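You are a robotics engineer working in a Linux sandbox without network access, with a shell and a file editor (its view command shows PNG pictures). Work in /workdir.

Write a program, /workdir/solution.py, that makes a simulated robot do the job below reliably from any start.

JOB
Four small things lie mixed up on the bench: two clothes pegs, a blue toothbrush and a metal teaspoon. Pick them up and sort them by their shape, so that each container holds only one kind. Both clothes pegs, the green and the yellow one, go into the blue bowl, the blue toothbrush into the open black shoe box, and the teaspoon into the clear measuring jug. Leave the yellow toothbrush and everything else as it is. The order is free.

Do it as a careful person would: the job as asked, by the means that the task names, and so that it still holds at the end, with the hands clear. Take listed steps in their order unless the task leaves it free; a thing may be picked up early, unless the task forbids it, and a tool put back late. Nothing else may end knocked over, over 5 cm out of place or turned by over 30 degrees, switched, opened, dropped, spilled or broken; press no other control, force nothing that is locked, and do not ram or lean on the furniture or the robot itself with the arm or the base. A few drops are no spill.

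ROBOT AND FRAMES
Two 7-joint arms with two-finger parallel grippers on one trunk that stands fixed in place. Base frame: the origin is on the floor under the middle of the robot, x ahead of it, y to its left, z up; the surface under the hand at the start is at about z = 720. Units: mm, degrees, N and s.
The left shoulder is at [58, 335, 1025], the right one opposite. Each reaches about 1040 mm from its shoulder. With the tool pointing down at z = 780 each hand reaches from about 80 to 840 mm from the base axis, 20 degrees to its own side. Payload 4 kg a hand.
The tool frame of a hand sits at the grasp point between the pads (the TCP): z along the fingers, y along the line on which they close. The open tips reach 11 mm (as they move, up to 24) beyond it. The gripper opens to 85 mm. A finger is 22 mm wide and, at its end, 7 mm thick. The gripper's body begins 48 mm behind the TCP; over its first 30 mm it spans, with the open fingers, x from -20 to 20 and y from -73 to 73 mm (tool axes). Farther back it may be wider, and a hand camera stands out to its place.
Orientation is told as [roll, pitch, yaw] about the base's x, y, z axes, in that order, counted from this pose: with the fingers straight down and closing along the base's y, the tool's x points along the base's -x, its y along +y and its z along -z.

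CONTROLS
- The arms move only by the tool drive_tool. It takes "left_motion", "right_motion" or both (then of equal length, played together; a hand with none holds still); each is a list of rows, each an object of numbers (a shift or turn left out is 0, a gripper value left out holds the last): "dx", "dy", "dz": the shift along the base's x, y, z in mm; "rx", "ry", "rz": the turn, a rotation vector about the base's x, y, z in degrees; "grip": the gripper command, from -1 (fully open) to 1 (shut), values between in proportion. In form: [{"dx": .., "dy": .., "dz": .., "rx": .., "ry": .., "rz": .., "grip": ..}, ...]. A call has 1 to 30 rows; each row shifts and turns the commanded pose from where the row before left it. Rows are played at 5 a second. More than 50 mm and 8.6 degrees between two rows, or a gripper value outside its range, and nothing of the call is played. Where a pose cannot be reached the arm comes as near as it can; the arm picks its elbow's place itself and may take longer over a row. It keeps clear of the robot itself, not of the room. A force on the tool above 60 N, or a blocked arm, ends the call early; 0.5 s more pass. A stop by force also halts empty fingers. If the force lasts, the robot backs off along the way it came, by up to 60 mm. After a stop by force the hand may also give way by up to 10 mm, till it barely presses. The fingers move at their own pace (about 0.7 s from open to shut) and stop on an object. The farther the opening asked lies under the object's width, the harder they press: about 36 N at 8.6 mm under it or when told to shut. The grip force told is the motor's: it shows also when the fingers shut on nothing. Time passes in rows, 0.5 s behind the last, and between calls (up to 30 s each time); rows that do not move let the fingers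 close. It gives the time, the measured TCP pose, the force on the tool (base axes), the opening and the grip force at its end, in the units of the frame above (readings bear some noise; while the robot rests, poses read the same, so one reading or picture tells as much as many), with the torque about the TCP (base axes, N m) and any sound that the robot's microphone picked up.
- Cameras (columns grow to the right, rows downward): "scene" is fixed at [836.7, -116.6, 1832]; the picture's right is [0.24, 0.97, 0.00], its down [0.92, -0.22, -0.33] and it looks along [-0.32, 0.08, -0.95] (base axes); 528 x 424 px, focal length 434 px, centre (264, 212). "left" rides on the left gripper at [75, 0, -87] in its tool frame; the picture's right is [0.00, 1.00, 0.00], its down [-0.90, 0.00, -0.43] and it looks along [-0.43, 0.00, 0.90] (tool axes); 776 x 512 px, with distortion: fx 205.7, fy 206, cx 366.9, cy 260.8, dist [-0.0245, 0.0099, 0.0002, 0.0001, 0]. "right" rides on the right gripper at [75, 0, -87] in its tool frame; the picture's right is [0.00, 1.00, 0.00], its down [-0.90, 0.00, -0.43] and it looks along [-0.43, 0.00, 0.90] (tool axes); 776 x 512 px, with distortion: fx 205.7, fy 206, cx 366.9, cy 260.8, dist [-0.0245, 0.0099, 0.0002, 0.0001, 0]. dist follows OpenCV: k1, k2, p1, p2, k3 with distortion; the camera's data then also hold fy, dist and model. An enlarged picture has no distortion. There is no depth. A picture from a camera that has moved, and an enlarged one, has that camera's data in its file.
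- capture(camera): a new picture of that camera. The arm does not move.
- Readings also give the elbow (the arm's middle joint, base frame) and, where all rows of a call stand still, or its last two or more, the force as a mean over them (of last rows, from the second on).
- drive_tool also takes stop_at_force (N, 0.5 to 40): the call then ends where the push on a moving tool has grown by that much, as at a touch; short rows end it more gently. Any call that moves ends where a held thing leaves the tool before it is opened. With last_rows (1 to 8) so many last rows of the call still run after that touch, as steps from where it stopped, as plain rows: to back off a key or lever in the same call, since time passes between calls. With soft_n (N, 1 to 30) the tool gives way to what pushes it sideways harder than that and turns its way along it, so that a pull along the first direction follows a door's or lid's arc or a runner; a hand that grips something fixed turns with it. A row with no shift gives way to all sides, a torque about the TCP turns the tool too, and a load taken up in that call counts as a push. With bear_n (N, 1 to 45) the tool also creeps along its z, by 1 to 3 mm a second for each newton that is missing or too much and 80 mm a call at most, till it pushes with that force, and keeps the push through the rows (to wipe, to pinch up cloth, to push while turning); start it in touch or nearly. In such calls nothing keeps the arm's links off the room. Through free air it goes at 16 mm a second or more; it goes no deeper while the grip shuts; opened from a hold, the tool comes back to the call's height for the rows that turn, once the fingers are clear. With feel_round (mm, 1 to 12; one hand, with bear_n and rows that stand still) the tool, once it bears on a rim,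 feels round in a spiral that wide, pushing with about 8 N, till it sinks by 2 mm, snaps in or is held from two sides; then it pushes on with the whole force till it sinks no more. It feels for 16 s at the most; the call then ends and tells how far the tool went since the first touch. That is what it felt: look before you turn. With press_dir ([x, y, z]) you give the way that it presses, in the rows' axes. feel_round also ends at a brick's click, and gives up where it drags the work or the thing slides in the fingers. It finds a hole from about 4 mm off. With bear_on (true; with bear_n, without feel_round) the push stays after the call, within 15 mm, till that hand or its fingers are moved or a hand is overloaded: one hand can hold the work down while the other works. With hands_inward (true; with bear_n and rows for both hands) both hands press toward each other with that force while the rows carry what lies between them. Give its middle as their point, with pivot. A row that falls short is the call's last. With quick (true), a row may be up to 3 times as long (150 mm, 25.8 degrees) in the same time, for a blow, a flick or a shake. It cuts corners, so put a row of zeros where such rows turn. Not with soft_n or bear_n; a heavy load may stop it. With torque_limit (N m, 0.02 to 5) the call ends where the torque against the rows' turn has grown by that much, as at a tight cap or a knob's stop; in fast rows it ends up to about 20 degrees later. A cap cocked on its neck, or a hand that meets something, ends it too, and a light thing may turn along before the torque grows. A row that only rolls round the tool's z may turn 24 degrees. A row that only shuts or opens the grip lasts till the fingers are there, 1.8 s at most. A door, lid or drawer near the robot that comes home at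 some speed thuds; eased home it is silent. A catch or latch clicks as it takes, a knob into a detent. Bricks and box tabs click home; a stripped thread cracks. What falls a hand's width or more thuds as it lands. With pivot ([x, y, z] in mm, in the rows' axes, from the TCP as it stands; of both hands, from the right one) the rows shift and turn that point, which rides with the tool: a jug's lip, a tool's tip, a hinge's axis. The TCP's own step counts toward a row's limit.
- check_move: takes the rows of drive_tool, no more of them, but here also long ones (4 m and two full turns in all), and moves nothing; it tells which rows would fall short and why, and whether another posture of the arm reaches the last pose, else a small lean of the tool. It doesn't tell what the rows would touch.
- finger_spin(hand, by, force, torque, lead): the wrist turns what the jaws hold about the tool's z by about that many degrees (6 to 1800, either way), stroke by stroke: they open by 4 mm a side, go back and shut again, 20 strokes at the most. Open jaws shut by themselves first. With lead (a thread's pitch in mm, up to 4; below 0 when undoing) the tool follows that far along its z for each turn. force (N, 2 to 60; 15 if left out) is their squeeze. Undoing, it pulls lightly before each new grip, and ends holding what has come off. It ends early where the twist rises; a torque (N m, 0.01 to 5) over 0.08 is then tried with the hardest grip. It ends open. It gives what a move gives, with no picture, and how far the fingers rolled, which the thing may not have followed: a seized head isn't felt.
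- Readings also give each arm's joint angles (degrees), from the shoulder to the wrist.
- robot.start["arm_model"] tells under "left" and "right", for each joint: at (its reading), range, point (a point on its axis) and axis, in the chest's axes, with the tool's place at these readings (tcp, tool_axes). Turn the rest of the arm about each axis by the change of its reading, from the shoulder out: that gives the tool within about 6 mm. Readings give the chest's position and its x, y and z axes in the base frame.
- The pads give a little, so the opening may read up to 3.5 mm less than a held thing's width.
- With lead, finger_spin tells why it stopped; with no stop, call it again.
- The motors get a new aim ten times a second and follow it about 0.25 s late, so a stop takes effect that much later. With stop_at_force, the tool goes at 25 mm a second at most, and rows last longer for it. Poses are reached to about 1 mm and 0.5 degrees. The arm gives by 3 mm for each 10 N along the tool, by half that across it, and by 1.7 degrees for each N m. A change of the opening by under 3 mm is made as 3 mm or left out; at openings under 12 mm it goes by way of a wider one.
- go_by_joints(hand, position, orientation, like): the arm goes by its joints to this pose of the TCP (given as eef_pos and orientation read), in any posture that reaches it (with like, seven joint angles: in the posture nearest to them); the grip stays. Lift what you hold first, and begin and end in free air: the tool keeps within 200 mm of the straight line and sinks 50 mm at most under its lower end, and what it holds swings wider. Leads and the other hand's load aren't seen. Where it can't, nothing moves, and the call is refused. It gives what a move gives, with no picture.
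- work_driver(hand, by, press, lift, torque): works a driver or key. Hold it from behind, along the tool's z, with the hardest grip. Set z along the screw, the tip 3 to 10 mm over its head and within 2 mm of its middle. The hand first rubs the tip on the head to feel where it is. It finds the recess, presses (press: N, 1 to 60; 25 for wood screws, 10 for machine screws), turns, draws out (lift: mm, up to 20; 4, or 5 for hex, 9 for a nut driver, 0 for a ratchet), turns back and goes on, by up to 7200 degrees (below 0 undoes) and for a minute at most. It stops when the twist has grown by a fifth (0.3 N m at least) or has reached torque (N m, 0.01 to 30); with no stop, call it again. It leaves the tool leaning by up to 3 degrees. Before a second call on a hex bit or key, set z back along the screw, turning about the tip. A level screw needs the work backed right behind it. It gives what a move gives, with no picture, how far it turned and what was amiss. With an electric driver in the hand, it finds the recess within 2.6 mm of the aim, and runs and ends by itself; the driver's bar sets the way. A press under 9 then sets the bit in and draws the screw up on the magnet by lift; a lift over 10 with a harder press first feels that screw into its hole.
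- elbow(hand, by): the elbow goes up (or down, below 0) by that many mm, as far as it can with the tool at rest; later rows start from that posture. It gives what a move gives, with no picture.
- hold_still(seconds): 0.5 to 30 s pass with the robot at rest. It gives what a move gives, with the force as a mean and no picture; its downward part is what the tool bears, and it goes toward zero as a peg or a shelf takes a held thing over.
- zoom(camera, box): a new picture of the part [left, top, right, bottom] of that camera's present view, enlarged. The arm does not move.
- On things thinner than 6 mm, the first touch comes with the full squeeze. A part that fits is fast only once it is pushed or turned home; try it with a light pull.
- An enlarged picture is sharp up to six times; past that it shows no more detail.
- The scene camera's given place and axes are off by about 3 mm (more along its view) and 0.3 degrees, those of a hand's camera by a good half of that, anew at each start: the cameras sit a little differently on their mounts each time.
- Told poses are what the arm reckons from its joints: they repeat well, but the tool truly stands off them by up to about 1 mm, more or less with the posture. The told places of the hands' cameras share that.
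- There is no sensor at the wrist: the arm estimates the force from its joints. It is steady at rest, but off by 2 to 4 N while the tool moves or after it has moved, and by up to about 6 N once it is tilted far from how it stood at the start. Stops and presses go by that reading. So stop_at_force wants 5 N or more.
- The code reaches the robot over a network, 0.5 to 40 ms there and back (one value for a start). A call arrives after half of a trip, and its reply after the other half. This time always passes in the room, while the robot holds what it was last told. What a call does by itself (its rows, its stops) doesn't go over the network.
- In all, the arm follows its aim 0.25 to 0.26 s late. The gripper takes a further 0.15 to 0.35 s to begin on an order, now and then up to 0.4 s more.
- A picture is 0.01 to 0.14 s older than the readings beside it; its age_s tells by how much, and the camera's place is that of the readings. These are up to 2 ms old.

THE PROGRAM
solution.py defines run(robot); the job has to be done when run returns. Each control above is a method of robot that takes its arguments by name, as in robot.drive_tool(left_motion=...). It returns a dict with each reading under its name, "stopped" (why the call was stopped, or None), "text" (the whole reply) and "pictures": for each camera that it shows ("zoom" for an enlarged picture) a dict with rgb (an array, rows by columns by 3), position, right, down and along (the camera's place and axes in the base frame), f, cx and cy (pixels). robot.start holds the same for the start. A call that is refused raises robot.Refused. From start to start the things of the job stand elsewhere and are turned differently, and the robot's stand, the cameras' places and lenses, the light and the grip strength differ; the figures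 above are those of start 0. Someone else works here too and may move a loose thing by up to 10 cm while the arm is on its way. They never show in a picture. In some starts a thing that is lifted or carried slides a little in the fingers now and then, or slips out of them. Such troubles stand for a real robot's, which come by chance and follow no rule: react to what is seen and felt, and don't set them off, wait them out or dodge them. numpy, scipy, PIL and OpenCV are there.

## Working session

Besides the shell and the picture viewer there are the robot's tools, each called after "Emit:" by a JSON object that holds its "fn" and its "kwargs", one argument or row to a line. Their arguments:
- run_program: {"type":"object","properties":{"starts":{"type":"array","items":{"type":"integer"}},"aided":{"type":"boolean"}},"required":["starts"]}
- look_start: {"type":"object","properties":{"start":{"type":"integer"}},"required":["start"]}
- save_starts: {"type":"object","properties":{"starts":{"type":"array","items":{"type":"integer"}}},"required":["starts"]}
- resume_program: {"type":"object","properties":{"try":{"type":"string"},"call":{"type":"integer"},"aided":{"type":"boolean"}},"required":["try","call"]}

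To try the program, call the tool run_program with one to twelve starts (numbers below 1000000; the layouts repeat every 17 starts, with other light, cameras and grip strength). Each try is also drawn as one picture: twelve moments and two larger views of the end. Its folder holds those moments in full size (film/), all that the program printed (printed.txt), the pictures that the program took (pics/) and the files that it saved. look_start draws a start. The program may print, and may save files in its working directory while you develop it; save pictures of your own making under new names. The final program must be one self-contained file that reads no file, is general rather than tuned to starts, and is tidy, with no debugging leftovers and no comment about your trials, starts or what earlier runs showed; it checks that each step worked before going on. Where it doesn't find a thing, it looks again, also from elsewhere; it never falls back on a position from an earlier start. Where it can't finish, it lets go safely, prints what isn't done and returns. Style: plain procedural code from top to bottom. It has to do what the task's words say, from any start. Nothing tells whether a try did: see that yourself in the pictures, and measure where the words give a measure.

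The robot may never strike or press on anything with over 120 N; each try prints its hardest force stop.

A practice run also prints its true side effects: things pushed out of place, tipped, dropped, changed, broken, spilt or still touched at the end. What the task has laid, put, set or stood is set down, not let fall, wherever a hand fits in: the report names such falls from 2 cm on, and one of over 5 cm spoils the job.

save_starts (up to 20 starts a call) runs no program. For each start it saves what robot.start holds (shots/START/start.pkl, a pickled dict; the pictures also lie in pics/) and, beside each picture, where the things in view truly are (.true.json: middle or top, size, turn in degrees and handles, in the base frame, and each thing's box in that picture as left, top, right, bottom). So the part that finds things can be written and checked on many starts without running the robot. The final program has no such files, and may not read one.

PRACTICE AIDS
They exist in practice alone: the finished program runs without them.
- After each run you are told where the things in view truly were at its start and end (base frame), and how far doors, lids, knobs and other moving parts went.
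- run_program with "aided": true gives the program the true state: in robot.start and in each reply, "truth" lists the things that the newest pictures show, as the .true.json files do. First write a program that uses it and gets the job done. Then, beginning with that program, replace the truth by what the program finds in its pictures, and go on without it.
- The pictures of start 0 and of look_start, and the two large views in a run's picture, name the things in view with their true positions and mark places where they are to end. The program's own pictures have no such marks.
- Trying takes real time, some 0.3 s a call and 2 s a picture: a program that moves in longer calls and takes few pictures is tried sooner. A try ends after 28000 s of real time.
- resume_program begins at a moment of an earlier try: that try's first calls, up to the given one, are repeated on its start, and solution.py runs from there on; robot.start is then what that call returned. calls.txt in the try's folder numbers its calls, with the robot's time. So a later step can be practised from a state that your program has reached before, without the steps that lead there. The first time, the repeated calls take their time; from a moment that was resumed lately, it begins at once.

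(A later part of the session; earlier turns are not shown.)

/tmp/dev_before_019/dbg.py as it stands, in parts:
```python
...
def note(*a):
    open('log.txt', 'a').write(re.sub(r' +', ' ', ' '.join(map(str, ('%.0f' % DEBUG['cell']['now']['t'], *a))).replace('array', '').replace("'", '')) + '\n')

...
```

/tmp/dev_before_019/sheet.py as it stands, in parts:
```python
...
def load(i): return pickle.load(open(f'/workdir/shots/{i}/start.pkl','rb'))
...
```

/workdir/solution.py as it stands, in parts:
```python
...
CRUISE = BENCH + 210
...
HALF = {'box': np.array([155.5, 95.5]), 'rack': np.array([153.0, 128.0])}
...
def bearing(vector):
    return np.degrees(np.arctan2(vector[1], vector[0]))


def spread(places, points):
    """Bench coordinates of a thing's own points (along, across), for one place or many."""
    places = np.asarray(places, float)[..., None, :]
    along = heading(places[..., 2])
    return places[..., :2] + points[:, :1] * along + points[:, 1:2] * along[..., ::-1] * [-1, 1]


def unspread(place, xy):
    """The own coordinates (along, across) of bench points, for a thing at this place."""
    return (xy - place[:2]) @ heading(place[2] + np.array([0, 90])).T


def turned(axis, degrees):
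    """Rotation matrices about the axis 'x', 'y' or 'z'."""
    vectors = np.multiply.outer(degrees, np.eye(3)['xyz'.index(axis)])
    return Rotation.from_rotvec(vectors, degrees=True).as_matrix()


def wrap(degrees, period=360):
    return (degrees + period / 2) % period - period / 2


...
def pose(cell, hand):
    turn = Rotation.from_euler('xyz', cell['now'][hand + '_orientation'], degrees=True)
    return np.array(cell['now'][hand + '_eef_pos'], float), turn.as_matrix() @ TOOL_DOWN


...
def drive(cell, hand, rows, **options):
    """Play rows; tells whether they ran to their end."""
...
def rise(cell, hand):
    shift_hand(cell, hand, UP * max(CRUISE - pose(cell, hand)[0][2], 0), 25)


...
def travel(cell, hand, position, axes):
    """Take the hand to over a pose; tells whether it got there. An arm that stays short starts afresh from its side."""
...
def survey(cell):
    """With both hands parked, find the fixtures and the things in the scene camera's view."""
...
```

```bash
cd /workdir && sed -n 800,1160p solution.py
```

```text
def along_arm(cell, hand):
    """Points from the shoulder over the elbow and the wrist to the TCP."""
    position, axes = pose(cell, hand)
    shoulder, wrist = np.r_[SHOULDER[hand], SHOULDER_Z], position - WRIST * axes[:, 2]
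    joints = np.array([shoulder, cell['now'][hand + '_elbow'], wrist, position])
    return np.linspace(joints[:-1], joints[1:], 7).reshape(-1, 3)


def survey(cell):
    """With both hands parked, find the fixtures and the things in the scene camera's view."""
    for hand in SIDE:
        park(cell, hand)
    rows, columns = cell['robot'].start['pictures']['scene']['rgb'].shape[:2]
    boxes = [[left, top, left + columns // 2, top + rows // 2] for left in (0, columns // 2) for top in (0, rows // 2)]
    pictures = [cell['robot'].zoom(camera='scene', box=box)['pictures']['zoom'] for box in boxes]
    arms = np.r_[along_arm(cell, 'left'), along_arm(cell, 'right')]
    view = {**top_view(pictures, AREA_LOW, AREA_HIGH, 1.5, cell['tone']['scene'], arms=arms), 'from': 'scene'}
    cell['bounds'] = bench_bounds(view)
    for name in RIM:
        known = cell['fixtures'].get(name)
        place = find_fixture(view, name, *cell['bounds'], known, 0.55 if name == 'rack' else 0.85)
        if place is not None and (known is None or np.linalg.norm(place[:2] - known[:2]) > 25):
            cell['fixtures'][name] = place
    cell['clutter'] = find_clutter(view, cell['bounds'], cell['fixtures'])
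    for name in GOAL:
        thing = sight(cell, view, name)
        if thing and (thing['whole'] or not is_sorted(cell, name)):
            cell['things'][name] = thing
        elif not is_sorted(cell, name):
            cell['things'].pop(name, None)


def hover(cell, hand, xy, yaws=np.arange(0.0, 360, 15), z=CRUISE):
    """Hold the hand's camera over a point, at the one of these yaws that is easiest for the arm."""
    axes = turned('z', yaws) @ TOOL_DOWN
    outward = xy - 0.85 * LENS[0] * axes[:, :2, 0] - MIDDLE
    outward = MIDDLE + outward * 500 / np.maximum(np.linalg.norm(outward, axis=1, keepdims=True), 500) - SHOULDER[hand]
    wanted = np.linalg.norm(outward, axis=1)
    distance = np.clip(wanted, 220, 670)
    positions = np.c_[SHOULDER[hand] + outward * (distance / wanted)[:, None], np.full(len(yaws), z)]
    yaw, middle = wrist_roll(hand, positions, axes)
    roll = wrap(yaw - middle)
    cost = (abs(wanted - distance) / 10 + abs(middle + roll - here(cell, hand)[3]) / 90
            + np.maximum(abs(roll) - 120, 0) / 20
            + np.maximum(np.linalg.norm(positions[:, :2] - MIDDLE, axis=1) - 400, 0) / 20)
    park(cell, 'left' if hand == 'right' else 'right')
    best = np.argmin(cost)
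    if not travel(cell, hand, positions[best], axes[best]):
        return
    if arm_twist(cell, hand) > 60:
        park(cell, hand)
        swing(cell, hand, *(positions[best] + 60 * UP).tolist(), float(yaws[best]))
        travel(cell, hand, positions[best], axes[best])
    elif arm_twist(cell, hand) > 25:
        cell['now'] = cell['robot'].elbow(hand=hand, by=200)


def take_picture(cell, hand, box=None):
    """A picture from a hand's camera, or an enlarged part of it, with the camera's place corrected."""
    robot = cell['robot']
    reply = robot.zoom(camera=hand, box=box) if box else robot.capture(camera=hand)
    picture = reply['pictures']['zoom' if box else hand]
    return {**picture, 'position': picture['position'] + pose(cell, hand)[1] @ cell['mount'].get(hand, np.zeros(3))}


def shoot(cell, hand, xy):
    """An enlarged picture around a point, then the whole picture."""
    whole = take_picture(cell, hand)
    square = spread(np.r_[xy, here(cell, hand)[3]], lattice([-115, 115], [-115, 115]).reshape(-1, 2))
    pixels = np.clip(project(whole, np.c_[square, np.full(4, BENCH)]), 0, whole['rgb'].shape[1::-1])
    box = np.r_[pixels.min(0), pixels.max(0)].astype(int)
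    return [take_picture(cell, hand, box.tolist()), whole] if min(box[2:] - box[:2]) > 40 else [whole]


def hand_view(cell, hand, pictures, xy, radius, step):
    grip = pose(cell, hand)[1], opening_of(cell, hand)
    return {**top_view(pictures, xy - radius, xy + radius, step, cell['tone'][hand], grip), 'from': hand}


def locate(cell, hand, picture, name):
    """A container's place in a hand's picture, near where it was last seen; None if that does not show it."""
    known = cell['fixtures'].get(name)
    xy = picture['position'][:2] if known is None else known[:2]
    view = hand_view(cell, hand, [picture], picture['position'][:2], 560, 2.5)
    place = find_fixture(view, name, xy - 160, xy + 160, known, 0.85 if known is None else 0.55)
    return place


def look_around(cell, hand, xy, name):
    """From where the hand is, note what lies around a point. Gives the named thing if it is seen."""
    pictures = shoot(cell, hand, xy)
    for container in WALL:
        if container not in cell['fixtures'] or wall_distance(container, cell['fixtures'][container], xy) < 100:
            place = locate(cell, hand, pictures[-1], container)
            if place is not None:
                cell['fixtures'][container] = place
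    view = hand_view(cell, hand, pictures, xy, 210, 1.0)
    seen = {other: sight(cell, view, other) for other in GOAL}
    jug = cell['fixtures'].get('jug')
    if not seen['teaspoon'] and jug is not None and np.linalg.norm(jug[:2] - xy) < 30:
        if metal_in_jug(view, jug):
            seen['teaspoon'] = {'place': jug, 'whole': False}
    cell['things'].update({other: thing for other, thing in seen.items() if thing and (thing['whole'] or other == name)})
    return seen.get(name)


def inspect(cell, hand, name):
    """Find a thing's exact place from above; tells whether it was seen whole."""
    for _ in range(3):
        xy = cell['things'][name]['place'][:2]
        hover(cell, hand, xy)
        thing = look_around(cell, hand, xy, name)
        if thing is None:
            cell['in vain'][name].append(xy)
            del cell['things'][name]
            return False
        if thing['whole'] and np.linalg.norm(thing['place'][:2] - xy) < 45:
            break
    if hand not in cell['mount'] and thing['whole']:
        calibrate(cell, hand, name)
    return True


def calibrate(cell, hand, name):
    """Seen from two opposite yaws, a thing seems to shift by twice the error of the camera's place."""
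    first, first_axes = cell['things'][name]['place'], pose(cell, hand)[1]
    hover(cell, hand, first[:2], here(cell, hand)[3:4] + 180)
    thing = look_around(cell, hand, first[:2], name)
    if thing and thing['whole'] and np.linalg.norm(thing['place'][:2] - first[:2]) < 16:
        error = np.r_[first[:2] - thing['place'][:2], 0] / 2
        cell['mount'][hand] = -error @ first_axes
        look_around(cell, hand, first[:2], name)


def nearer_hand(xy):
    return 'left' if xy[1] > 0 else 'right'


def check_container(cell, hand, name):
    """Look into a thing's container; tells whether it lies there."""
    xy = cell['fixtures'][GOAL[name]][:2]
    hover(cell, hand, xy)
    cell['things'].pop(name, None)
    look_around(cell, hand, xy, name)
    return is_sorted(cell, name)


def search(cell, name):
    """Go over the bench with the hands' cameras till a thing is found, or from higher up a container."""
    for xy in SEARCH_SPOTS + [cell['bounds'][0][0], 0]:
        if name in cell['things'] or name in cell['fixtures']:
            return
        hover(cell, nearer_hand(xy), xy, z=CRUISE if name in GOAL else CRUISE + 190)
        look_around(cell, nearer_hand(xy), xy, name)


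# ---------------------------------------------------------------- the job

def holding(cell, hand, grasp):
    return max(1.5, grasp['width'] - 14) < opening_of(cell, hand) < grasp['width'] + 6


def let_go(cell, hand, opening):
    set_opening(cell, hand, opening)
    cell['load'].pop(hand, None)
    rise(cell, hand)


def put_back(cell, hand):
    """If the hand still holds its thing, lay that where it was taken from."""
    grasp = cell['load'][hand]
    if holding(cell, hand, grasp):
        travel(cell, hand, grasp['position'], grasp['axes'])
        feel_to(cell, hand, grasp['position'], grasp['axes'])
    let_go(cell, hand, release_opening(grasp))


def worst_grasp(cell, name):
    """The cost over which a thing is rather dragged clear first; it grows with each drag."""
    return 10 + 5 * cell['dragged'].count(name)


def choose_hand(cell, name):
    """The hand with the better grasp and the nearer container; for a hemmed-in thing, the nearer hand."""
    costs = {}
    for hand in SIDE:
        grasps = plan_grasps(cell, hand, name)
        if grasps and grasps[0]['cost'] < worst_grasp(cell, name):
            span = np.linalg.norm(cell['fixtures'][GOAL[name]][:2] - SHOULDER[hand])
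            across = -SIDE[hand] * cell['fixtures'][GOAL[name]][1]
            costs[hand] = grasps[0]['cost'] + span / 200 + min(max(across - 150, 0) / 20, 6)
        else:
            costs[hand] = worst_grasp(cell, name) + np.linalg.norm(cell['things'][name]['place'][:2] - SHOULDER[hand]) / 50
        costs[hand] += 5 * cell['failed'].count((name, hand))
    return min(costs, key=costs.get)


def drag(cell, hand, name):
    """Draw a hemmed-in thing into the open under the shut fingers; tells whether that could be tried."""
    plan = first_reachable(cell, hand, plan_drags(cell, hand, name))
    if plan is None:
        return False
    set_opening(cell, hand, 0)
    if travel(cell, hand, plan['position'], plan['axes']) and feel_to(cell, hand, plan['position'] + 8 * UP, plan['axes']):
        shift_hand(cell, hand, -16 * UP, 2, stop_at_force=7)
        shift_hand(cell, hand, plan['shift'], 4, bear_n=12, press_dir=[0, 0, -1])
        cell['things'][name]['place'][:2] += plan['shift'][:2]
    rise(cell, hand)
    return True


def pick(cell, hand, name):
    """Take a thing up. Gives the grasp, or None with the hand empty and clear."""
    grasp = first_reachable(cell, hand, plan_grasps(cell, hand, name))
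    if grasp is None or grasp['cost'] > worst_grasp(cell, name):
        cell['dragged'].append(name)
        if drag(cell, hand, name):
            return None
    if grasp is None:
        cell['failed'].append((name, hand))
        park(cell, hand)
        return None
    place, axes = cell['things'][name]['place'], grasp['axes']
    set_opening(cell, hand, grasp['opening'])
    if not (travel(cell, hand, grasp['position'], axes) and feel_to(cell, hand, grasp['position'] + 5 * UP, axes)):
        let_go(cell, hand, grasp['opening'])
        return None

    # It may have been moved meanwhile. Where a doubt has once proved idle, the hand goes on.
    picture = take_picture(cell, hand)
    doubted = cell['doubted'].pop(name, None)
    there = still_there(hand_view(cell, hand, [picture], place[:2], 130, 0.8), name, place)
    if not there and (doubted is None or np.linalg.norm(doubted[:2] - place[:2]) > 8):
        cell['doubted'][name] = place
        let_go(cell, hand, grasp['opening'])
        return None

    # Feel for the surface, and allow for the tips growing longer as they shut.
    shift_hand(cell, hand, -(grasp['closing'] + 13) * UP, 2, stop_at_force=7)
    if grasp['closing'] > 1.5:
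        shift_hand(cell, hand, grasp['closing'] * UP)
    set_opening(cell, hand, max(grasp['width'] - 20, 0))
    if not holding(cell, hand, grasp):
        let_go(cell, hand, grasp['opening'])
        return None
    cell['load'][hand] = grasp
    del cell['things'][name]
    return grasp


def leave_edge(cell, hand, name, grasp):
    """Lift the held thing a little and, as far as there is room, bring it in from the bench's front edge."""
    position, axes = pose(cell, hand)
    points = position + np.r_[hand_points(grasp['width']), grasp['shape']] @ axes.T
    shifts = lattice(np.arange(10, cell['bounds'][0][0] + 150 - position[0], 10), [0], [30]).reshape(-1, 3)
    free = np.cumprod([room(cell, points + shift, None, name).min() > 12 for shift in shifts]) > 0
    if free.any() and shift_hand(cell, hand, 30 * UP):
        shift_hand(cell, hand, [shifts[free][-1, 0], 0, 0], 25)


def set_down(cell, hand, name, grasp, goal, most_drop):
    """Lower the held thing and let go of it; tells whether that was done."""
    plan = first_reachable(cell, hand, plan_set_downs(cell, hand, name, grasp, goal, most_drop))
    if plan is None or not travel(cell, hand, plan['position'], plan['axes']):
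        return False

    # A container may have been moved: it is found anew from above, and again from just over its rim.
    position = plan['position']
    for height in [pose(cell, hand)[0][2] - position[2], RIM[goal] + 10] if goal else []:
        feel_to(cell, hand, position + height * UP, plan['axes'])
        place = locate(cell, hand, take_picture(cell, hand), goal)
        if place is not None:
            position = position + np.r_[place[:2] - cell['fixtures'][goal][:2], 0]
            cell['fixtures'][goal] = place
        if not holding(cell, hand, grasp) or np.linalg.norm(position - plan['position']) > 12:
            return False
    if holding(cell, hand, grasp):
        feel_to(cell, hand, position + UP, plan['axes'])
    if not holding(cell, hand, grasp) or np.linalg.norm(pose(cell, hand)[0] - position) > 16:
        return False
    let_go(cell, hand, release_opening(grasp))
    cell['things'][name] = {'place': np.r_[plan['middle'], 0], 'whole': False}
    return True


def deliver(cell, name):
    """One go at bringing a thing into its container, or at least to a better spot to take it from."""
    hand = choose_hand(cell, name)
    grasp = inspect(cell, hand, name) and not is_sorted(cell, name) and pick(cell, hand, name)
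    if not grasp:
        return
    leave_edge(cell, hand, name, grasp)
    most_drop = 15 if cell['moved'].count(name) < 2 else 35
    plans = plan_set_downs(cell, hand, name, grasp, GOAL[name], most_drop)
    if plans and plans[0]['cost'] < most_drop * 0.8:
        for _ in range(3):
            if holding(cell, hand, grasp) and set_down(cell, hand, name, grasp, GOAL[name], most_drop):
                check_container(cell, hand, name)
                return
    if holding(cell, hand, grasp):
        cell['moved'].append(name)
        if cell['moved'].count(name) > 1:
            cell['failed'].append((name, hand))
    for _ in range(2):
        if holding(cell, hand, grasp) and set_down(cell, hand, name, grasp, None, 0):
            return
    put_back(cell, hand)
    survey(cell)


def unfinished(cell):
    """The things that are not in their containers and are still worth a go."""
    return [name for name, goal in GOAL.items() if goal in cell['fixtures'] and not is_sorted(cell, name)
            and cell['goes'].count(name) < MOST_GOES and cell['missed'].count(name) < MOST_SEARCHES]


def sort_all(cell):
    survey(cell)
    for container in WALL:
        search(cell, container)
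    while unfinished(cell):
        name = unfinished(cell)[0]
        cell['goes'].append(name)
        if name not in cell['things']:
            survey(cell)
        if name not in cell['things']:
            check_container(cell, nearer_hand(cell['fixtures'][GOAL[name]]), name)
            search(cell, name)
        if name not in cell['things']:
            cell['missed'].append(name)
        elif not is_sorted(cell, name):
            deliver(cell, name)
        if not unfinished(cell):
            survey(cell)


def run(robot):
    cell = {'robot': robot, 'now': robot.start, 'tone': {}, 'mount': {}, 'fixtures': {}, 'things': {}, 'load': {},
            'in vain': {name: [] for name in GOAL}, 'doubted': {},
            'goes': [], 'missed': [], 'failed': [], 'dragged': [], 'moved': []}
    for camera, picture in robot.start['pictures'].items():
        grip = (pose(cell, camera)[1], opening_of(cell, camera)) if camera in SIDE else None
        cell['tone'][camera] = bench_tone(picture, grip)
    for _ in range(3):
        try:
            sort_all(cell)
            break
        except robot.Refused as refusal:
            print('The robot refused a call:', refusal)
            for hand in list(cell['load']):
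                put_back(cell, hand)
    for name, goal in GOAL.items():
        if not is_sorted(cell, name):
            print(f'Not done: the {name} is not in the {goal}.')
```

```bash
cd /workdir && ls runs | tail -15; ls runs/025_*2011* ; head -5 runs/025_*2011*/calls.txt; wc -l runs/025_*/calls.txt; grep -il "left the\|leaves\|slip\|stopped" runs/025_*/calls.txt
```

```text
024_start1047
024_start1051
024_start1055
025_start2000
025_start2001
025_start2002
025_start2003
025_start2004
025_start2005
025_start2006
025_start2007
025_start2008
025_start2009
025_start2010
025_start2011
calls.txt
film
film.png
pics
printed.txt
solution.py
1 2.9 s drive_tool
2 6.4 s drive_tool
3 6.4 s zoom
4 6.4 s zoom
5 6.4 s zoom
  137 runs/025_start2000/calls.txt
  118 runs/025_start2001/calls.txt
  157 runs/025_start2002/calls.txt
  119 runs/025_start2003/calls.txt
  151 runs/025_start2004/calls.txt
  123 runs/025_start2005/calls.txt
  122 runs/025_start2006/calls.txt
  142 runs/025_start2007/calls.txt
  133 runs/025_start2008/calls.txt
  159 runs/025_start2009/calls.txt
  167 runs/025_start2010/calls.txt
  165 runs/025_start2011/calls.txt
 1693 total
```

```bash
cd /workdir && ls runs/025_start2011/pics | grep png | tr '\n' ' '; echo; cat runs/025_start2011/calls.txt | tr '\n' ';' | cut -c1-4000; echo; cat dev/mont.py; cat dev/final.py
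```

```text
000_left.png 000_right.png 000_scene.png 004_zoom.png 005_zoom.png 006_zoom.png 007_zoom.png 010_left.png 011_zoom.png 015_left.png 016_zoom.png 017_left.png 018_zoom.png 025_left.png 034_left.png 036_left.png 044_left.png 045_zoom.png 047_left.png 048_zoom.png 056_left.png 067_zoom.png 068_zoom.png 069_zoom.png 070_zoom.png 073_left.png 074_zoom.png 080_left.png 090_left.png 093_left.png 099_left.png 100_zoom.png 105_right.png 106_zoom.png 110_right.png 111_zoom.png 112_right.png 113_zoom.png 119_right.png 132_zoom.png 133_zoom.png 134_zoom.png 135_zoom.png 137_left.png 138_zoom.png 141_left.png 142_zoom.png 144_left.png 145_zoom.png 149_right.png 150_zoom.png 156_right.png 166_right.png 167_zoom.png 173_right.png 181_right.png 184_right.png 189_right.png 190_zoom.png 193_zoom.png 194_zoom.png 195_zoom.png 196_zoom.png 
1 2.9 s drive_tool;2 6.4 s drive_tool;3 6.4 s zoom;4 6.4 s zoom;5 6.4 s zoom;6 6.5 s zoom;7 17.3 s drive_tool;8 17.3 s capture;9 17.4 s zoom;10 25.4 s drive_tool;11 26.4 s elbow;12 26.4 s capture;13 26.5 s zoom;14 27.9 s capture;15 27.9 s zoom;16 30.1 s check_move;17 31.4 s drive_tool;18 34.8 s drive_tool;19 42.5 s drive_tool;20 42.5 s capture;21 44.4 s drive_tool;22 45.1 s drive_tool;23 46.4 s drive_tool;24 47.9 s check_move;25 52.9 s drive_tool;26 53.6 s drive_tool;27 53.6 s capture;28 57.3 s drive_tool;29 57.3 s capture;30 61.7 s drive_tool;31 62.8 s drive_tool;32 64.7 s drive_tool;33 66.2 s drive_tool;34 67.7 s elbow;35 67.7 s capture;36 67.7 s zoom;37 72.1 s drive_tool;38 72.2 s capture;39 72.2 s zoom;40 73.6 s check_move;41 74.7 s drive_tool;42 80.0 s drive_tool;43 87.7 s drive_tool;44 87.8 s capture;45 89.8 s drive_tool;46 90.5 s drive_tool;47 91.6 s drive_tool;48 92.3 s drive_tool;49 93.3 s drive_tool;50 99.1 s drive_tool;51 101.0 s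 drive_tool;52 103.5 s drive_tool;53 103.5 s zoom;54 103.5 s zoom;55 103.5 s zoom;56 103.6 s zoom;57 111.0 s drive_tool;58 111.1 s capture;59 111.1 s zoom;60 112.5 s check_move;61 113.6 s drive_tool;62 115.3 s drive_tool;63 123.1 s drive_tool;64 123.1 s capture;65 125.0 s drive_tool;66 125.8 s drive_tool;67 127.1 s drive_tool;68 127.8 s drive_tool;69 129.3 s drive_tool;70 138.6 s check_move;71 142.9 s drive_tool;72 143.6 s drive_tool;73 143.6 s capture;74 147.1 s drive_tool;75 147.1 s capture;76 151.6 s drive_tool;77 152.7 s drive_tool;78 154.6 s drive_tool;79 156.1 s drive_tool;80 156.1 s capture;81 156.2 s zoom;82 162.5 s drive_tool;83 166.8 s drive_tool;84 168.4 s elbow;85 168.4 s capture;86 168.5 s zoom;87 176.6 s drive_tool;88 178.2 s elbow;89 178.2 s capture;90 178.3 s zoom;91 179.7 s capture;92 179.8 s zoom;93 181.6 s check_move;94 182.9 s drive_tool;95 188.8 s drive_tool;96 196.5 s drive_tool;97 196.5 s capture;98 198.8 s drive_tool;99 199.5 s drive_tool;100 201.0 s drive_tool;101 201.8 s drive_tool;102 202.5 s drive_tool;103 203.0 s check_move;104 206.2 s drive_tool;105 207.6 s drive_tool;106 208.3 s drive_tool;107 212.2 s drive_tool;108 212.2 s zoom;109 212.2 s zoom;110 212.2 s zoom;111 212.2 s zoom;112 223.3 s drive_tool;113 223.3 s capture;114 223.3 s zoom;115 226.6 s drive_tool;116 226.6 s capture;117 226.6 s zoom;118 229.1 s drive_tool;119 229.1 s capture;120 229.2 s zoom;121 235.3 s drive_tool;122 237.9 s drive_tool;123 237.9 s capture;124 238.0 s zoom;125 239.8 s check_move;126 241.0 s drive_tool;127 244.9 s drive_tool;128 252.6 s drive_tool;129 252.6 s capture;130 254.4 s drive_tool;131 255.7 s drive_tool;132 258.0 s check_move;133 260.9 s drive_tool;134 268.7 s drive_tool;135 269.8 s drive_tool;136 271.9 s drive_tool;137 274.6 s drive_tool;138 274.6 s capture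;139 274.6 s zoom;140 276.9 s check_move;141 278.0 s drive_tool;142 280.0 s drive_tool;143 287.7 s drive_tool;144 287.7 s capture;145 289.6 s drive_tool;146 290.9 s drive_tool;147 291.7 s drive_tool;148 292.5 s drive_tool;149 296.1 s check_move;150 300.8 s drive_tool;151 302.3 s drive_tool;152 302.3 s capture;153 303.4 s drive_tool;154 303.4 s capture;155 310.2 s drive_tool;156 311.4 s drive_tool;157 312.8 s drive_tool;158 315.4 s drive_tool;159 315.4 s capture;160 315.4 s zoom;161 320.6 s drive_tool;162 320.6 s zoom;163 320.6 s zoom;164 320.6 s zoom;165 320.7 s zoom;

import sys,cv2,numpy as np
def mont(ims,cols,out,scale=1.0):
    h=max(i.shape[0] for i in ims); w=max(i.shape[1] for i in ims)
    P=[]
    for i in ims:
        if i.ndim==2: i=cv2.cvtColor(i,cv2.COLOR_GRAY2BGR)
        c=np.zeros((h,w,3),np.uint8); c[:i.shape[0],:i.shape[1]]=i; P.append(c)
    while len(P)%cols: P.append(np.zeros((h,w,3),np.uint8))
    m=np.vstack([np.hstack(P[i:i+cols]) for i in range(0,len(P),cols)])
    if scale!=1: m=cv2.resize(m,None,fx=scale,fy=scale,interpolation=cv2.INTER_AREA)
    cv2.imwrite(out,m)
if __name__=='__main__':
    out,cols,scale=sys.argv[1],int(sys.argv[2]),float(sys.argv[3])
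    ims=[]
    for f in sys.argv[4:]:
        i=cv2.imread(f); cv2.putText(i,'/'.join(f.split('/')[-3:]).replace('pics/',''),(4,16),0,0.5,(0,255,255),1); ims.append(i)
    mont(ims,cols,out,scale)
import re
s=''.join(open('/workdir/dev/'+f).read() for f in ('s1_head.py','s2_see.py','s3_plan.py','s4_move.py','s5_job.py'))
s=re.sub(r",\n +'NOTE': .*\}(\)?)\n",r"}\1\n",s)
s=''.join(l for l in s.splitlines(True) if not re.match(r" +(note\(|NOTE[\[.]|DEBUG\[)",l))
s=re.sub(r"\n{4,}","\n\n\n",s)
assert not re.search(r'note\(|NOTE|DEBUG',s),re.findall(r'.*(?:note\(|NOTE|DEBUG).*',s)
compile(s,'solution.py','exec'); open('/workdir/solution.py','w').write(s)
import ast
t=ast.parse(s); names=[n.id for n in ast.walk(t) if isinstance(n,ast.Name) and isinstance(n.ctx,ast.Load)]
for n in t.body:
    for d in ([n.name] if isinstance(n,ast.FunctionDef) else [x.id for g in getattr(n,'targets',[]) for x in ast.walk(g) if isinstance(x,ast.Name)]):
        if d not in names: print('unused',d)
    if isinstance(n,ast.FunctionDef):
        st={x.id for x in ast.walk(n) if isinstance(x,ast.Name) and isinstance(x.ctx,ast.Store)}|{a.arg for a in n.args.args}
        ld={x.id for x in ast.walk(n) if isinstance(x,ast.Name) and isinstance(x.ctx,ast.Load)}
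        if st-ld-{'_'}: print('unused in',n.name,st-ld-{'_'})
print(len(s.splitlines()),'lines; long:',[(i+1,len(l)) for i,l in enumerate(s.splitlines()) if len(l)>124])
```

```bash
cd /workdir/runs/025_start2011/pics && python3 /workdir/dev/mont.py /tmp/m.png 3 0.7 056_left.png 073_left.png 119_right.png 137_left.png 141_left.png 144_left.png
```

```text
(no output)
```

View /tmp/m.png

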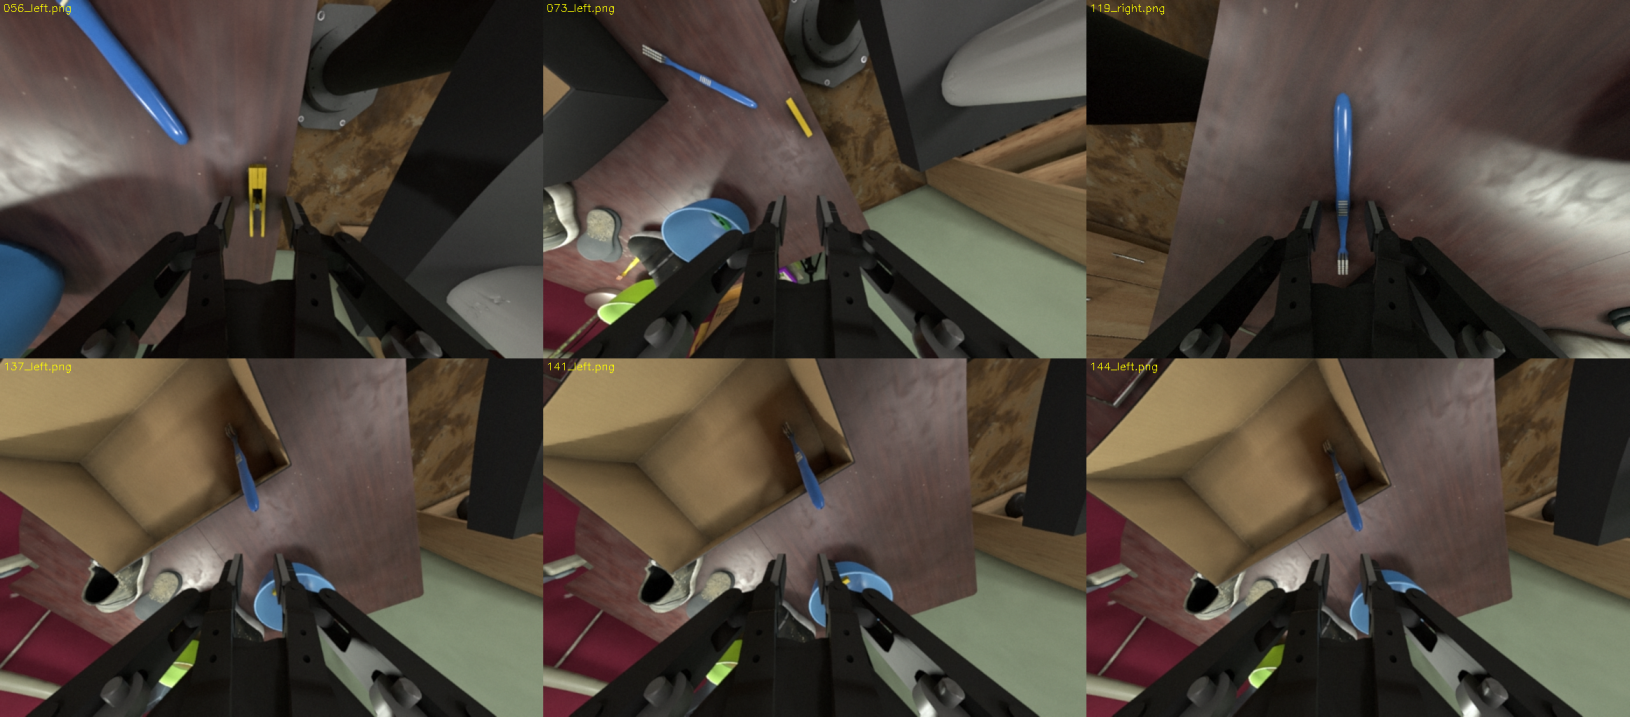

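```bash
cd /workdir/dev && cat stress.py; cat build.sh; cat brief.py; grep -n "note(\|NOTE\|DEBUG" s*_*.py | head -60; ls
```

```text
# ---- development only: drop things on purpose to exercise the recovery
import time as _time
_rng = np.random.default_rng(int(_time.time() * 1000) % 2 ** 31)
_drive, _pick = drive, pick
_count = {}
def pick(cell, hand, name):
    g = _pick(cell, hand, name)
    DEBUG['slip'] = None
    if g:
        _count[name] = _count.get(name, 0) + 1
        if _count[name] <= (1 if name == 'green peg' else 2): DEBUG['slip'] = int(_rng.integers(3, 28))
    return g
def drive(cell, hand, rows, **o):
    k = DEBUG.get('slip')
    if hand in cell['load'] and k is not None and 'grip' not in rows[0]:
        if len(rows) >= k:
            _drive(cell, hand, rows[:k], **o); DEBUG['slip'] = None
            note('EVENT dropped at', pose(cell, hand)[0].round())
            _drive(cell, hand, [{'grip': -1}]); _drive(cell, hand, [{'grip': 1}])
            return False
        DEBUG['slip'] = k - len(rows)
    return _drive(cell, hand, rows, **o)
cd /workdir/dev && cat s1_head.py dbg.py s2_see.py s3_plan.py s4_move.py s5_job.py > ../solution.py && python3 -m py_compile ../solution.py
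import sys,glob,re
for d in sorted(glob.glob('/workdir/runs/%s_*/'%sys.argv[1]),key=lambda d:int(re.findall(r'start(\d+)',d)[0])):
    out=[]
    for l in open(d+'log.txt').readlines()+open(d+'printed.txt').readlines():
        l=l.strip(); t=l.split(' ')[0]
        if ' grasp ' in l: m=re.search(r'grasp (\w+).* (left|right) ([\d.]+)',l); out.append('%s:%s%s(%s)'%(t,m[1][:3],m[2][0].upper(),m[3]))
        elif ' shut ' in l: out.append('w'+l.split('] ')[1].split(' ')[0])
        elif ' set down ' in l: m=re.search(r' (bowl|box|jug|None) ([\d.]+)',l); out.append('>%s(%s)'%(m[1],m[2]))
        elif ' survey ' in l: out.append('S')
        elif 'stopped' in l and 'as was asked' not in l: out.append('[%s %s]'%(t,l.split('stopped:')[1][:70]))
        elif ' metal ' in l: out.append('m'+l.split()[-1])
        elif ' inward ' in l: out.append('in'+'/'.join(x[:-2] for x in l.split()[-2:]))
        elif 'out of reach' in l: out.append('OOR')
        elif ' EVENT ' in l or not t.isdigit(): out.append('{%s}'%l[:110])
    print(d.split('/')[-2][4:],'L%d'%(int(re.findall(r'start(\d+)',d)[0])%17),' '.join(out))
s2_see.py:198:    NOTE[name] = np.sort(scores)[::-1].round(2), np.array(fits)[np.argsort(-scores)]
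s2_see.py:276:    NOTE['teaspoon'] = np.sort(scores)[::-1].round(2), fits[np.argsort(-scores)]
s2_see.py:287:    NOTE['metal'] = np.count_nonzero(np.linalg.norm(apart, axis=1) > 1) * view['step'] ** 2
s2_see.py:312:    NOTE['still'] = np.round(shares, 2)
s3_plan.py:112:        NOTE.setdefault('least', {}).update(zip(part, least))
s3_plan.py:164:                           'NOTE': (across, opening, offset[k], *choices[k, 1:], round(bite[k], 1), round(NOTE['least'][k]))})
s3_plan.py:203:                          'NOTE': (offset[k], yaw[k], lean[k], round(NOTE['least'][k]))})
s3_plan.py:247:             'NOTE': (*spots[k], yaw[k], slope[k], drop[k], round(NOTE['least'][k]))}
s4_move.py:50:            note(hand, 'stopped:', cell['now']['stopped'], cell['now'][hand + '_eef_pos'], cell['now'][hand + '_contact_force'])
s4_move.py:88:    note('EVENT swing', hand, round(z), cell['now'][hand + '_joint angles'][:3])
s4_move.py:111:        note(hand, 'travel', corners[-1].round(), 'off', (now - corners[-1, :3]).round(1), 'J', cell['now'][hand + '_joint angles'], 'w', opening_of(cell, hand))
s4_move.py:114:        note('EVENT short', (now - corners[-1, :3]).round(), cell['now']['text'][-300:].replace('\n', ' / '))
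s4_move.py:126:        note(hand, 'out of reach', plan['NOTE'], answer[:200])
s5_job.py:43:        note('fixture', name, NOTE.pop(name, [[]])[0][:3])
s5_job.py:53:    note('survey', {k: v.round() for k, v in cell['fixtures'].items()}, {k: (v['place'].round(), int(v['whole'])) for k, v in cell['things'].items()})
s5_job.py:109:    note('refit', name, xy.round(1), None if place is None else place.round(1), NOTE.get(name, [[]])[0][:2])
s5_job.py:127:        note('metal', NOTE['metal'])
s5_job.py:128:    note('around', xy.round(), {k: (v['place'].round(1), int(v['whole'])) for k, v in seen.items() if v})
s5_job.py:158:        note('mount', hand, cell['mount'][hand].round(1))
s5_job.py:222:    note('hands', name, costs)
s5_job.py:231:    note('EVENT drag', name, round(plan['cost'], 1), plan['NOTE'], plan['shift'].round())
s5_job.py:235:        note('touch', (pose(cell, hand)[0] - plan['position']).round(1), cell['now'][hand + '_contact_force'])
s5_job.py:237:        note('dragged', (pose(cell, hand)[0] - plan['position']).round(1), cell['now'][hand + '_contact_force'])
s5_job.py:254:    note('grasp', name, hand, round(grasp['cost'], 1), grasp['NOTE'])
s5_job.py:265:    note('still', NOTE['still'], there)
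s5_job.py:267:        note('EVENT doubt', NOTE['still'])
s5_job.py:274:    note('touch', (pose(cell, hand)[0] - grasp['position']).round(1), grasp['closing'].round(1))
s5_job.py:278:    note('shut', (pose(cell, hand)[0] - grasp['position']).round(1), opening_of(cell, hand), cell['now'][hand + '_contact_force'])
s5_job.py:295:        note('inward', shifts[free][-1, 0], shifts[-1, 0])
s5_job.py:303:    note('set down', name, goal, round(plan['cost'], 1), plan['NOTE'])
s5_job.py:314:            note('EVENT container moved or thing lost', (position - plan['position']).round(), opening_of(cell, hand))
s5_job.py:318:    note('lowered', (pose(cell, hand)[0] - position).round(1), opening_of(cell, hand), cell['now'][hand + '_contact_force'])
s5_job.py:335:    note('direct', plans and (plans[0]['cost'], plans[0]['NOTE']))
s5_job.py:348:    note('lost or stuck', opening_of(cell, hand))
s5_job.py:383:    DEBUG['cell'] = cell
a.png
b.png
brief.py
build.sh
c.png
dbg.py
e1.py
e2.py
e3.py
e4.py
ev1.py
ev10.py
ev11.py
ev12.py
ev13.py
ev14.py
ev15.py
ev16.py
ev2.py
ev3.py
ev4.py
ev5.py
ev6.py
ev7.py
ev8.py
ev9.py
exp_core.py
final.py
final_v1.py
lay.py
mont.py
p0.py
p1.py
r1.py
s1_head.py
s2_see.py
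s3_plan.py
s4_move.py
s5_job.py
sheet.py
sheet0.png
sheet1.png
sheet2.png
stress.py
sub.py
util.py
```

```bash
cd /workdir/dev && cat > stress2.py <<'EOF'


# ---- development only: let the toothbrush fall at the box's rim to exercise the recovery
import time as _time
_rng = np.random.default_rng(int(_time.time() * 1000) % 2 ** 31)
_pick, _unfinished = pick, unfinished
_done = []
def unfinished(cell):
    return [n for n in _unfinished(cell) if n == 'toothbrush']
def pick(cell, hand, name):
    g = _pick(cell, hand, name)
    if not g or _done:
        return g
    _done.append(1)
    box = cell['fixtures']['box']
    start = pose(cell, hand)[0][:2]
    # the rim point nearest the pick, moved along the wall a little
    own = unspread(box, start)
    k = int(np.argmax(abs(own) - HALF['box']))
    edge = np.clip(own, -HALF['box'] + 40, HALF['box'] - 40)
    out = float(_rng.uniform(-5, 45))
    edge[k] = np.sign(own[k]) * (HALF['box'][k] + out)
    xy = spread(box, edge[None])[0]
    want = box[2] + 90 * k + _rng.uniform(-35, 35)
    cur = cell['things'].get(name)
    axes = pose(cell, hand)[1]
    long_axis = axes @ (g['shape'][-1] - g['shape'][1])
    turn = wrap(want - bearing(long_axis), 180)
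    axes = turned('z', turn) @ axes
    position = np.r_[xy - (axes @ g['centre'])[:2], CRUISE - 20]
    travel(cell, hand, position, axes)
    note('EVENT dropped at', pose(cell, hand)[0].round(), 'out', round(out), 'wall', k)
    drive(cell, hand, [{'grip': -1}]); drive(cell, hand, [{'grip': 1}])
    cell['robot'].hold_still(seconds=1)
    r = cell['robot'].capture(camera=hand)
    note('EVENT truth', [ (t.get('name'), t.get('middle')) for t in r.get('truth', []) if 'toothbrush' in str(t.get('name'))])
    cell['load'].pop(hand, None)
    rise(cell, hand)
    survey(cell)
    return None
EOF
cat dbg.py; sh build.sh && cat stress2.py >> ../solution.py && python3 -m py_compile ../solution.py; python3 - <<'EOF'
import json,glob
f=sorted(glob.glob('/workdir/shots/1000/pics/*.true.json'))
print(f); print(json.dumps(json.load(open(f[-1])))[:900])
EOF
```

```text
NOTE = {}
DEBUG = {}
np.set_printoptions(suppress=True, legacy='1.25', linewidth=200)
import re
def note(*a):
    open('log.txt', 'a').write(re.sub(r' +', ' ', ' '.join(map(str, ('%.0f' % DEBUG['cell']['now']['t'], *a))).replace('array', '').replace("'", '')) + '\n')

def note_truth(cell, hand, reply):
    if hand in cell['load'] and reply.get('truth'):
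        key = {'teaspoon': 'teaspoon', 'toothbrush': 'spare toothbrush'}.get(DEBUG['held'], 'clothes peg')
        p, a = pose(cell, hand)
        ts = [t for t in reply['truth'] if t['name'] == key]
        if ts:
            t = min(ts, key=lambda t: np.linalg.norm(t['centre'] - p))
            note('inhand', DEBUG['held'], ((t['centre'] - p) @ a).round(1), 'exp', cell['load'][hand]['centre'].round(1), 'w', opening_of(cell, hand), {k: v for k, v in t.items() if k not in ('name', 'centre', 'box')})
['/workdir/shots/1000/pics/000_left.true.json', '/workdir/shots/1000/pics/000_right.true.json', '/workdir/shots/1000/pics/000_scene.true.json']
{"time_s": 0.0, "things": [{"name": "clothes peg", "centre": [379.0, 298.0, 725.0], "size": [72.0, 9.0, 10.0], "yaw": -99.0, "tilt": 0, "foot_top_z": [720.0, 730.0], "box": [409, 259, 425, 266]}, {"name": "rinsing bowl", "centre": [552.0, 139.0, 762.0], "size": [167.0, 167.0, 84.0], "yaw": -3.0, "tilt": 0, "foot_top_z": [720.0, 804.0], "box": [326, 278, 392, 346]}, {"name": "clothes peg", "centre": [404.0, 109.0, 725.0], "size": [72.0, 9.0, 10.0], "yaw": -57.0, "tilt": 0, "foot_top_z": [720.0, 730.0], "box": [335, 255, 359, 266]}, {"name": "spare toothbrush", "centre": [300.0, 17.0, 728.0], "size": [179.0, 14.0, 16.0], "yaw": -74.0, "tilt": 1, "foot_top_z": [718.0, 737.0], "box": [289, 216, 349, 227]}, {"name": "shoe box", "centre": [620.0, -90.0, 778.0], "size": [311.0, 191.0, 116.0], "yaw": 0.0, "tilt": 0, "foot_top_z": [720.0, 836.0], "box": [220, 258, 313, 396]}, {"name": "teaspoon",
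```

```bash
cd /workdir/dev && sed -i "s/t.get('middle'))/t.get('centre'), t.get('yaw'), t.get('tilt'))/" stress2.py && sh build.sh && cat stress2.py >> ../solution.py && python3 -m py_compile ../solution.py && tail -8 ../solution.py
```

```text
    drive(cell, hand, [{'grip': -1}]); drive(cell, hand, [{'grip': 1}])
    cell['robot'].hold_still(seconds=1)
    r = cell['robot'].capture(camera=hand)
    note('EVENT truth', [ (t.get('name'), t.get('centre'), t.get('yaw'), t.get('tilt')) for t in r.get('truth', []) if 'toothbrush' in str(t.get('name'))])
    cell['load'].pop(hand, None)
    rise(cell, hand)
    survey(cell)
    return None
```

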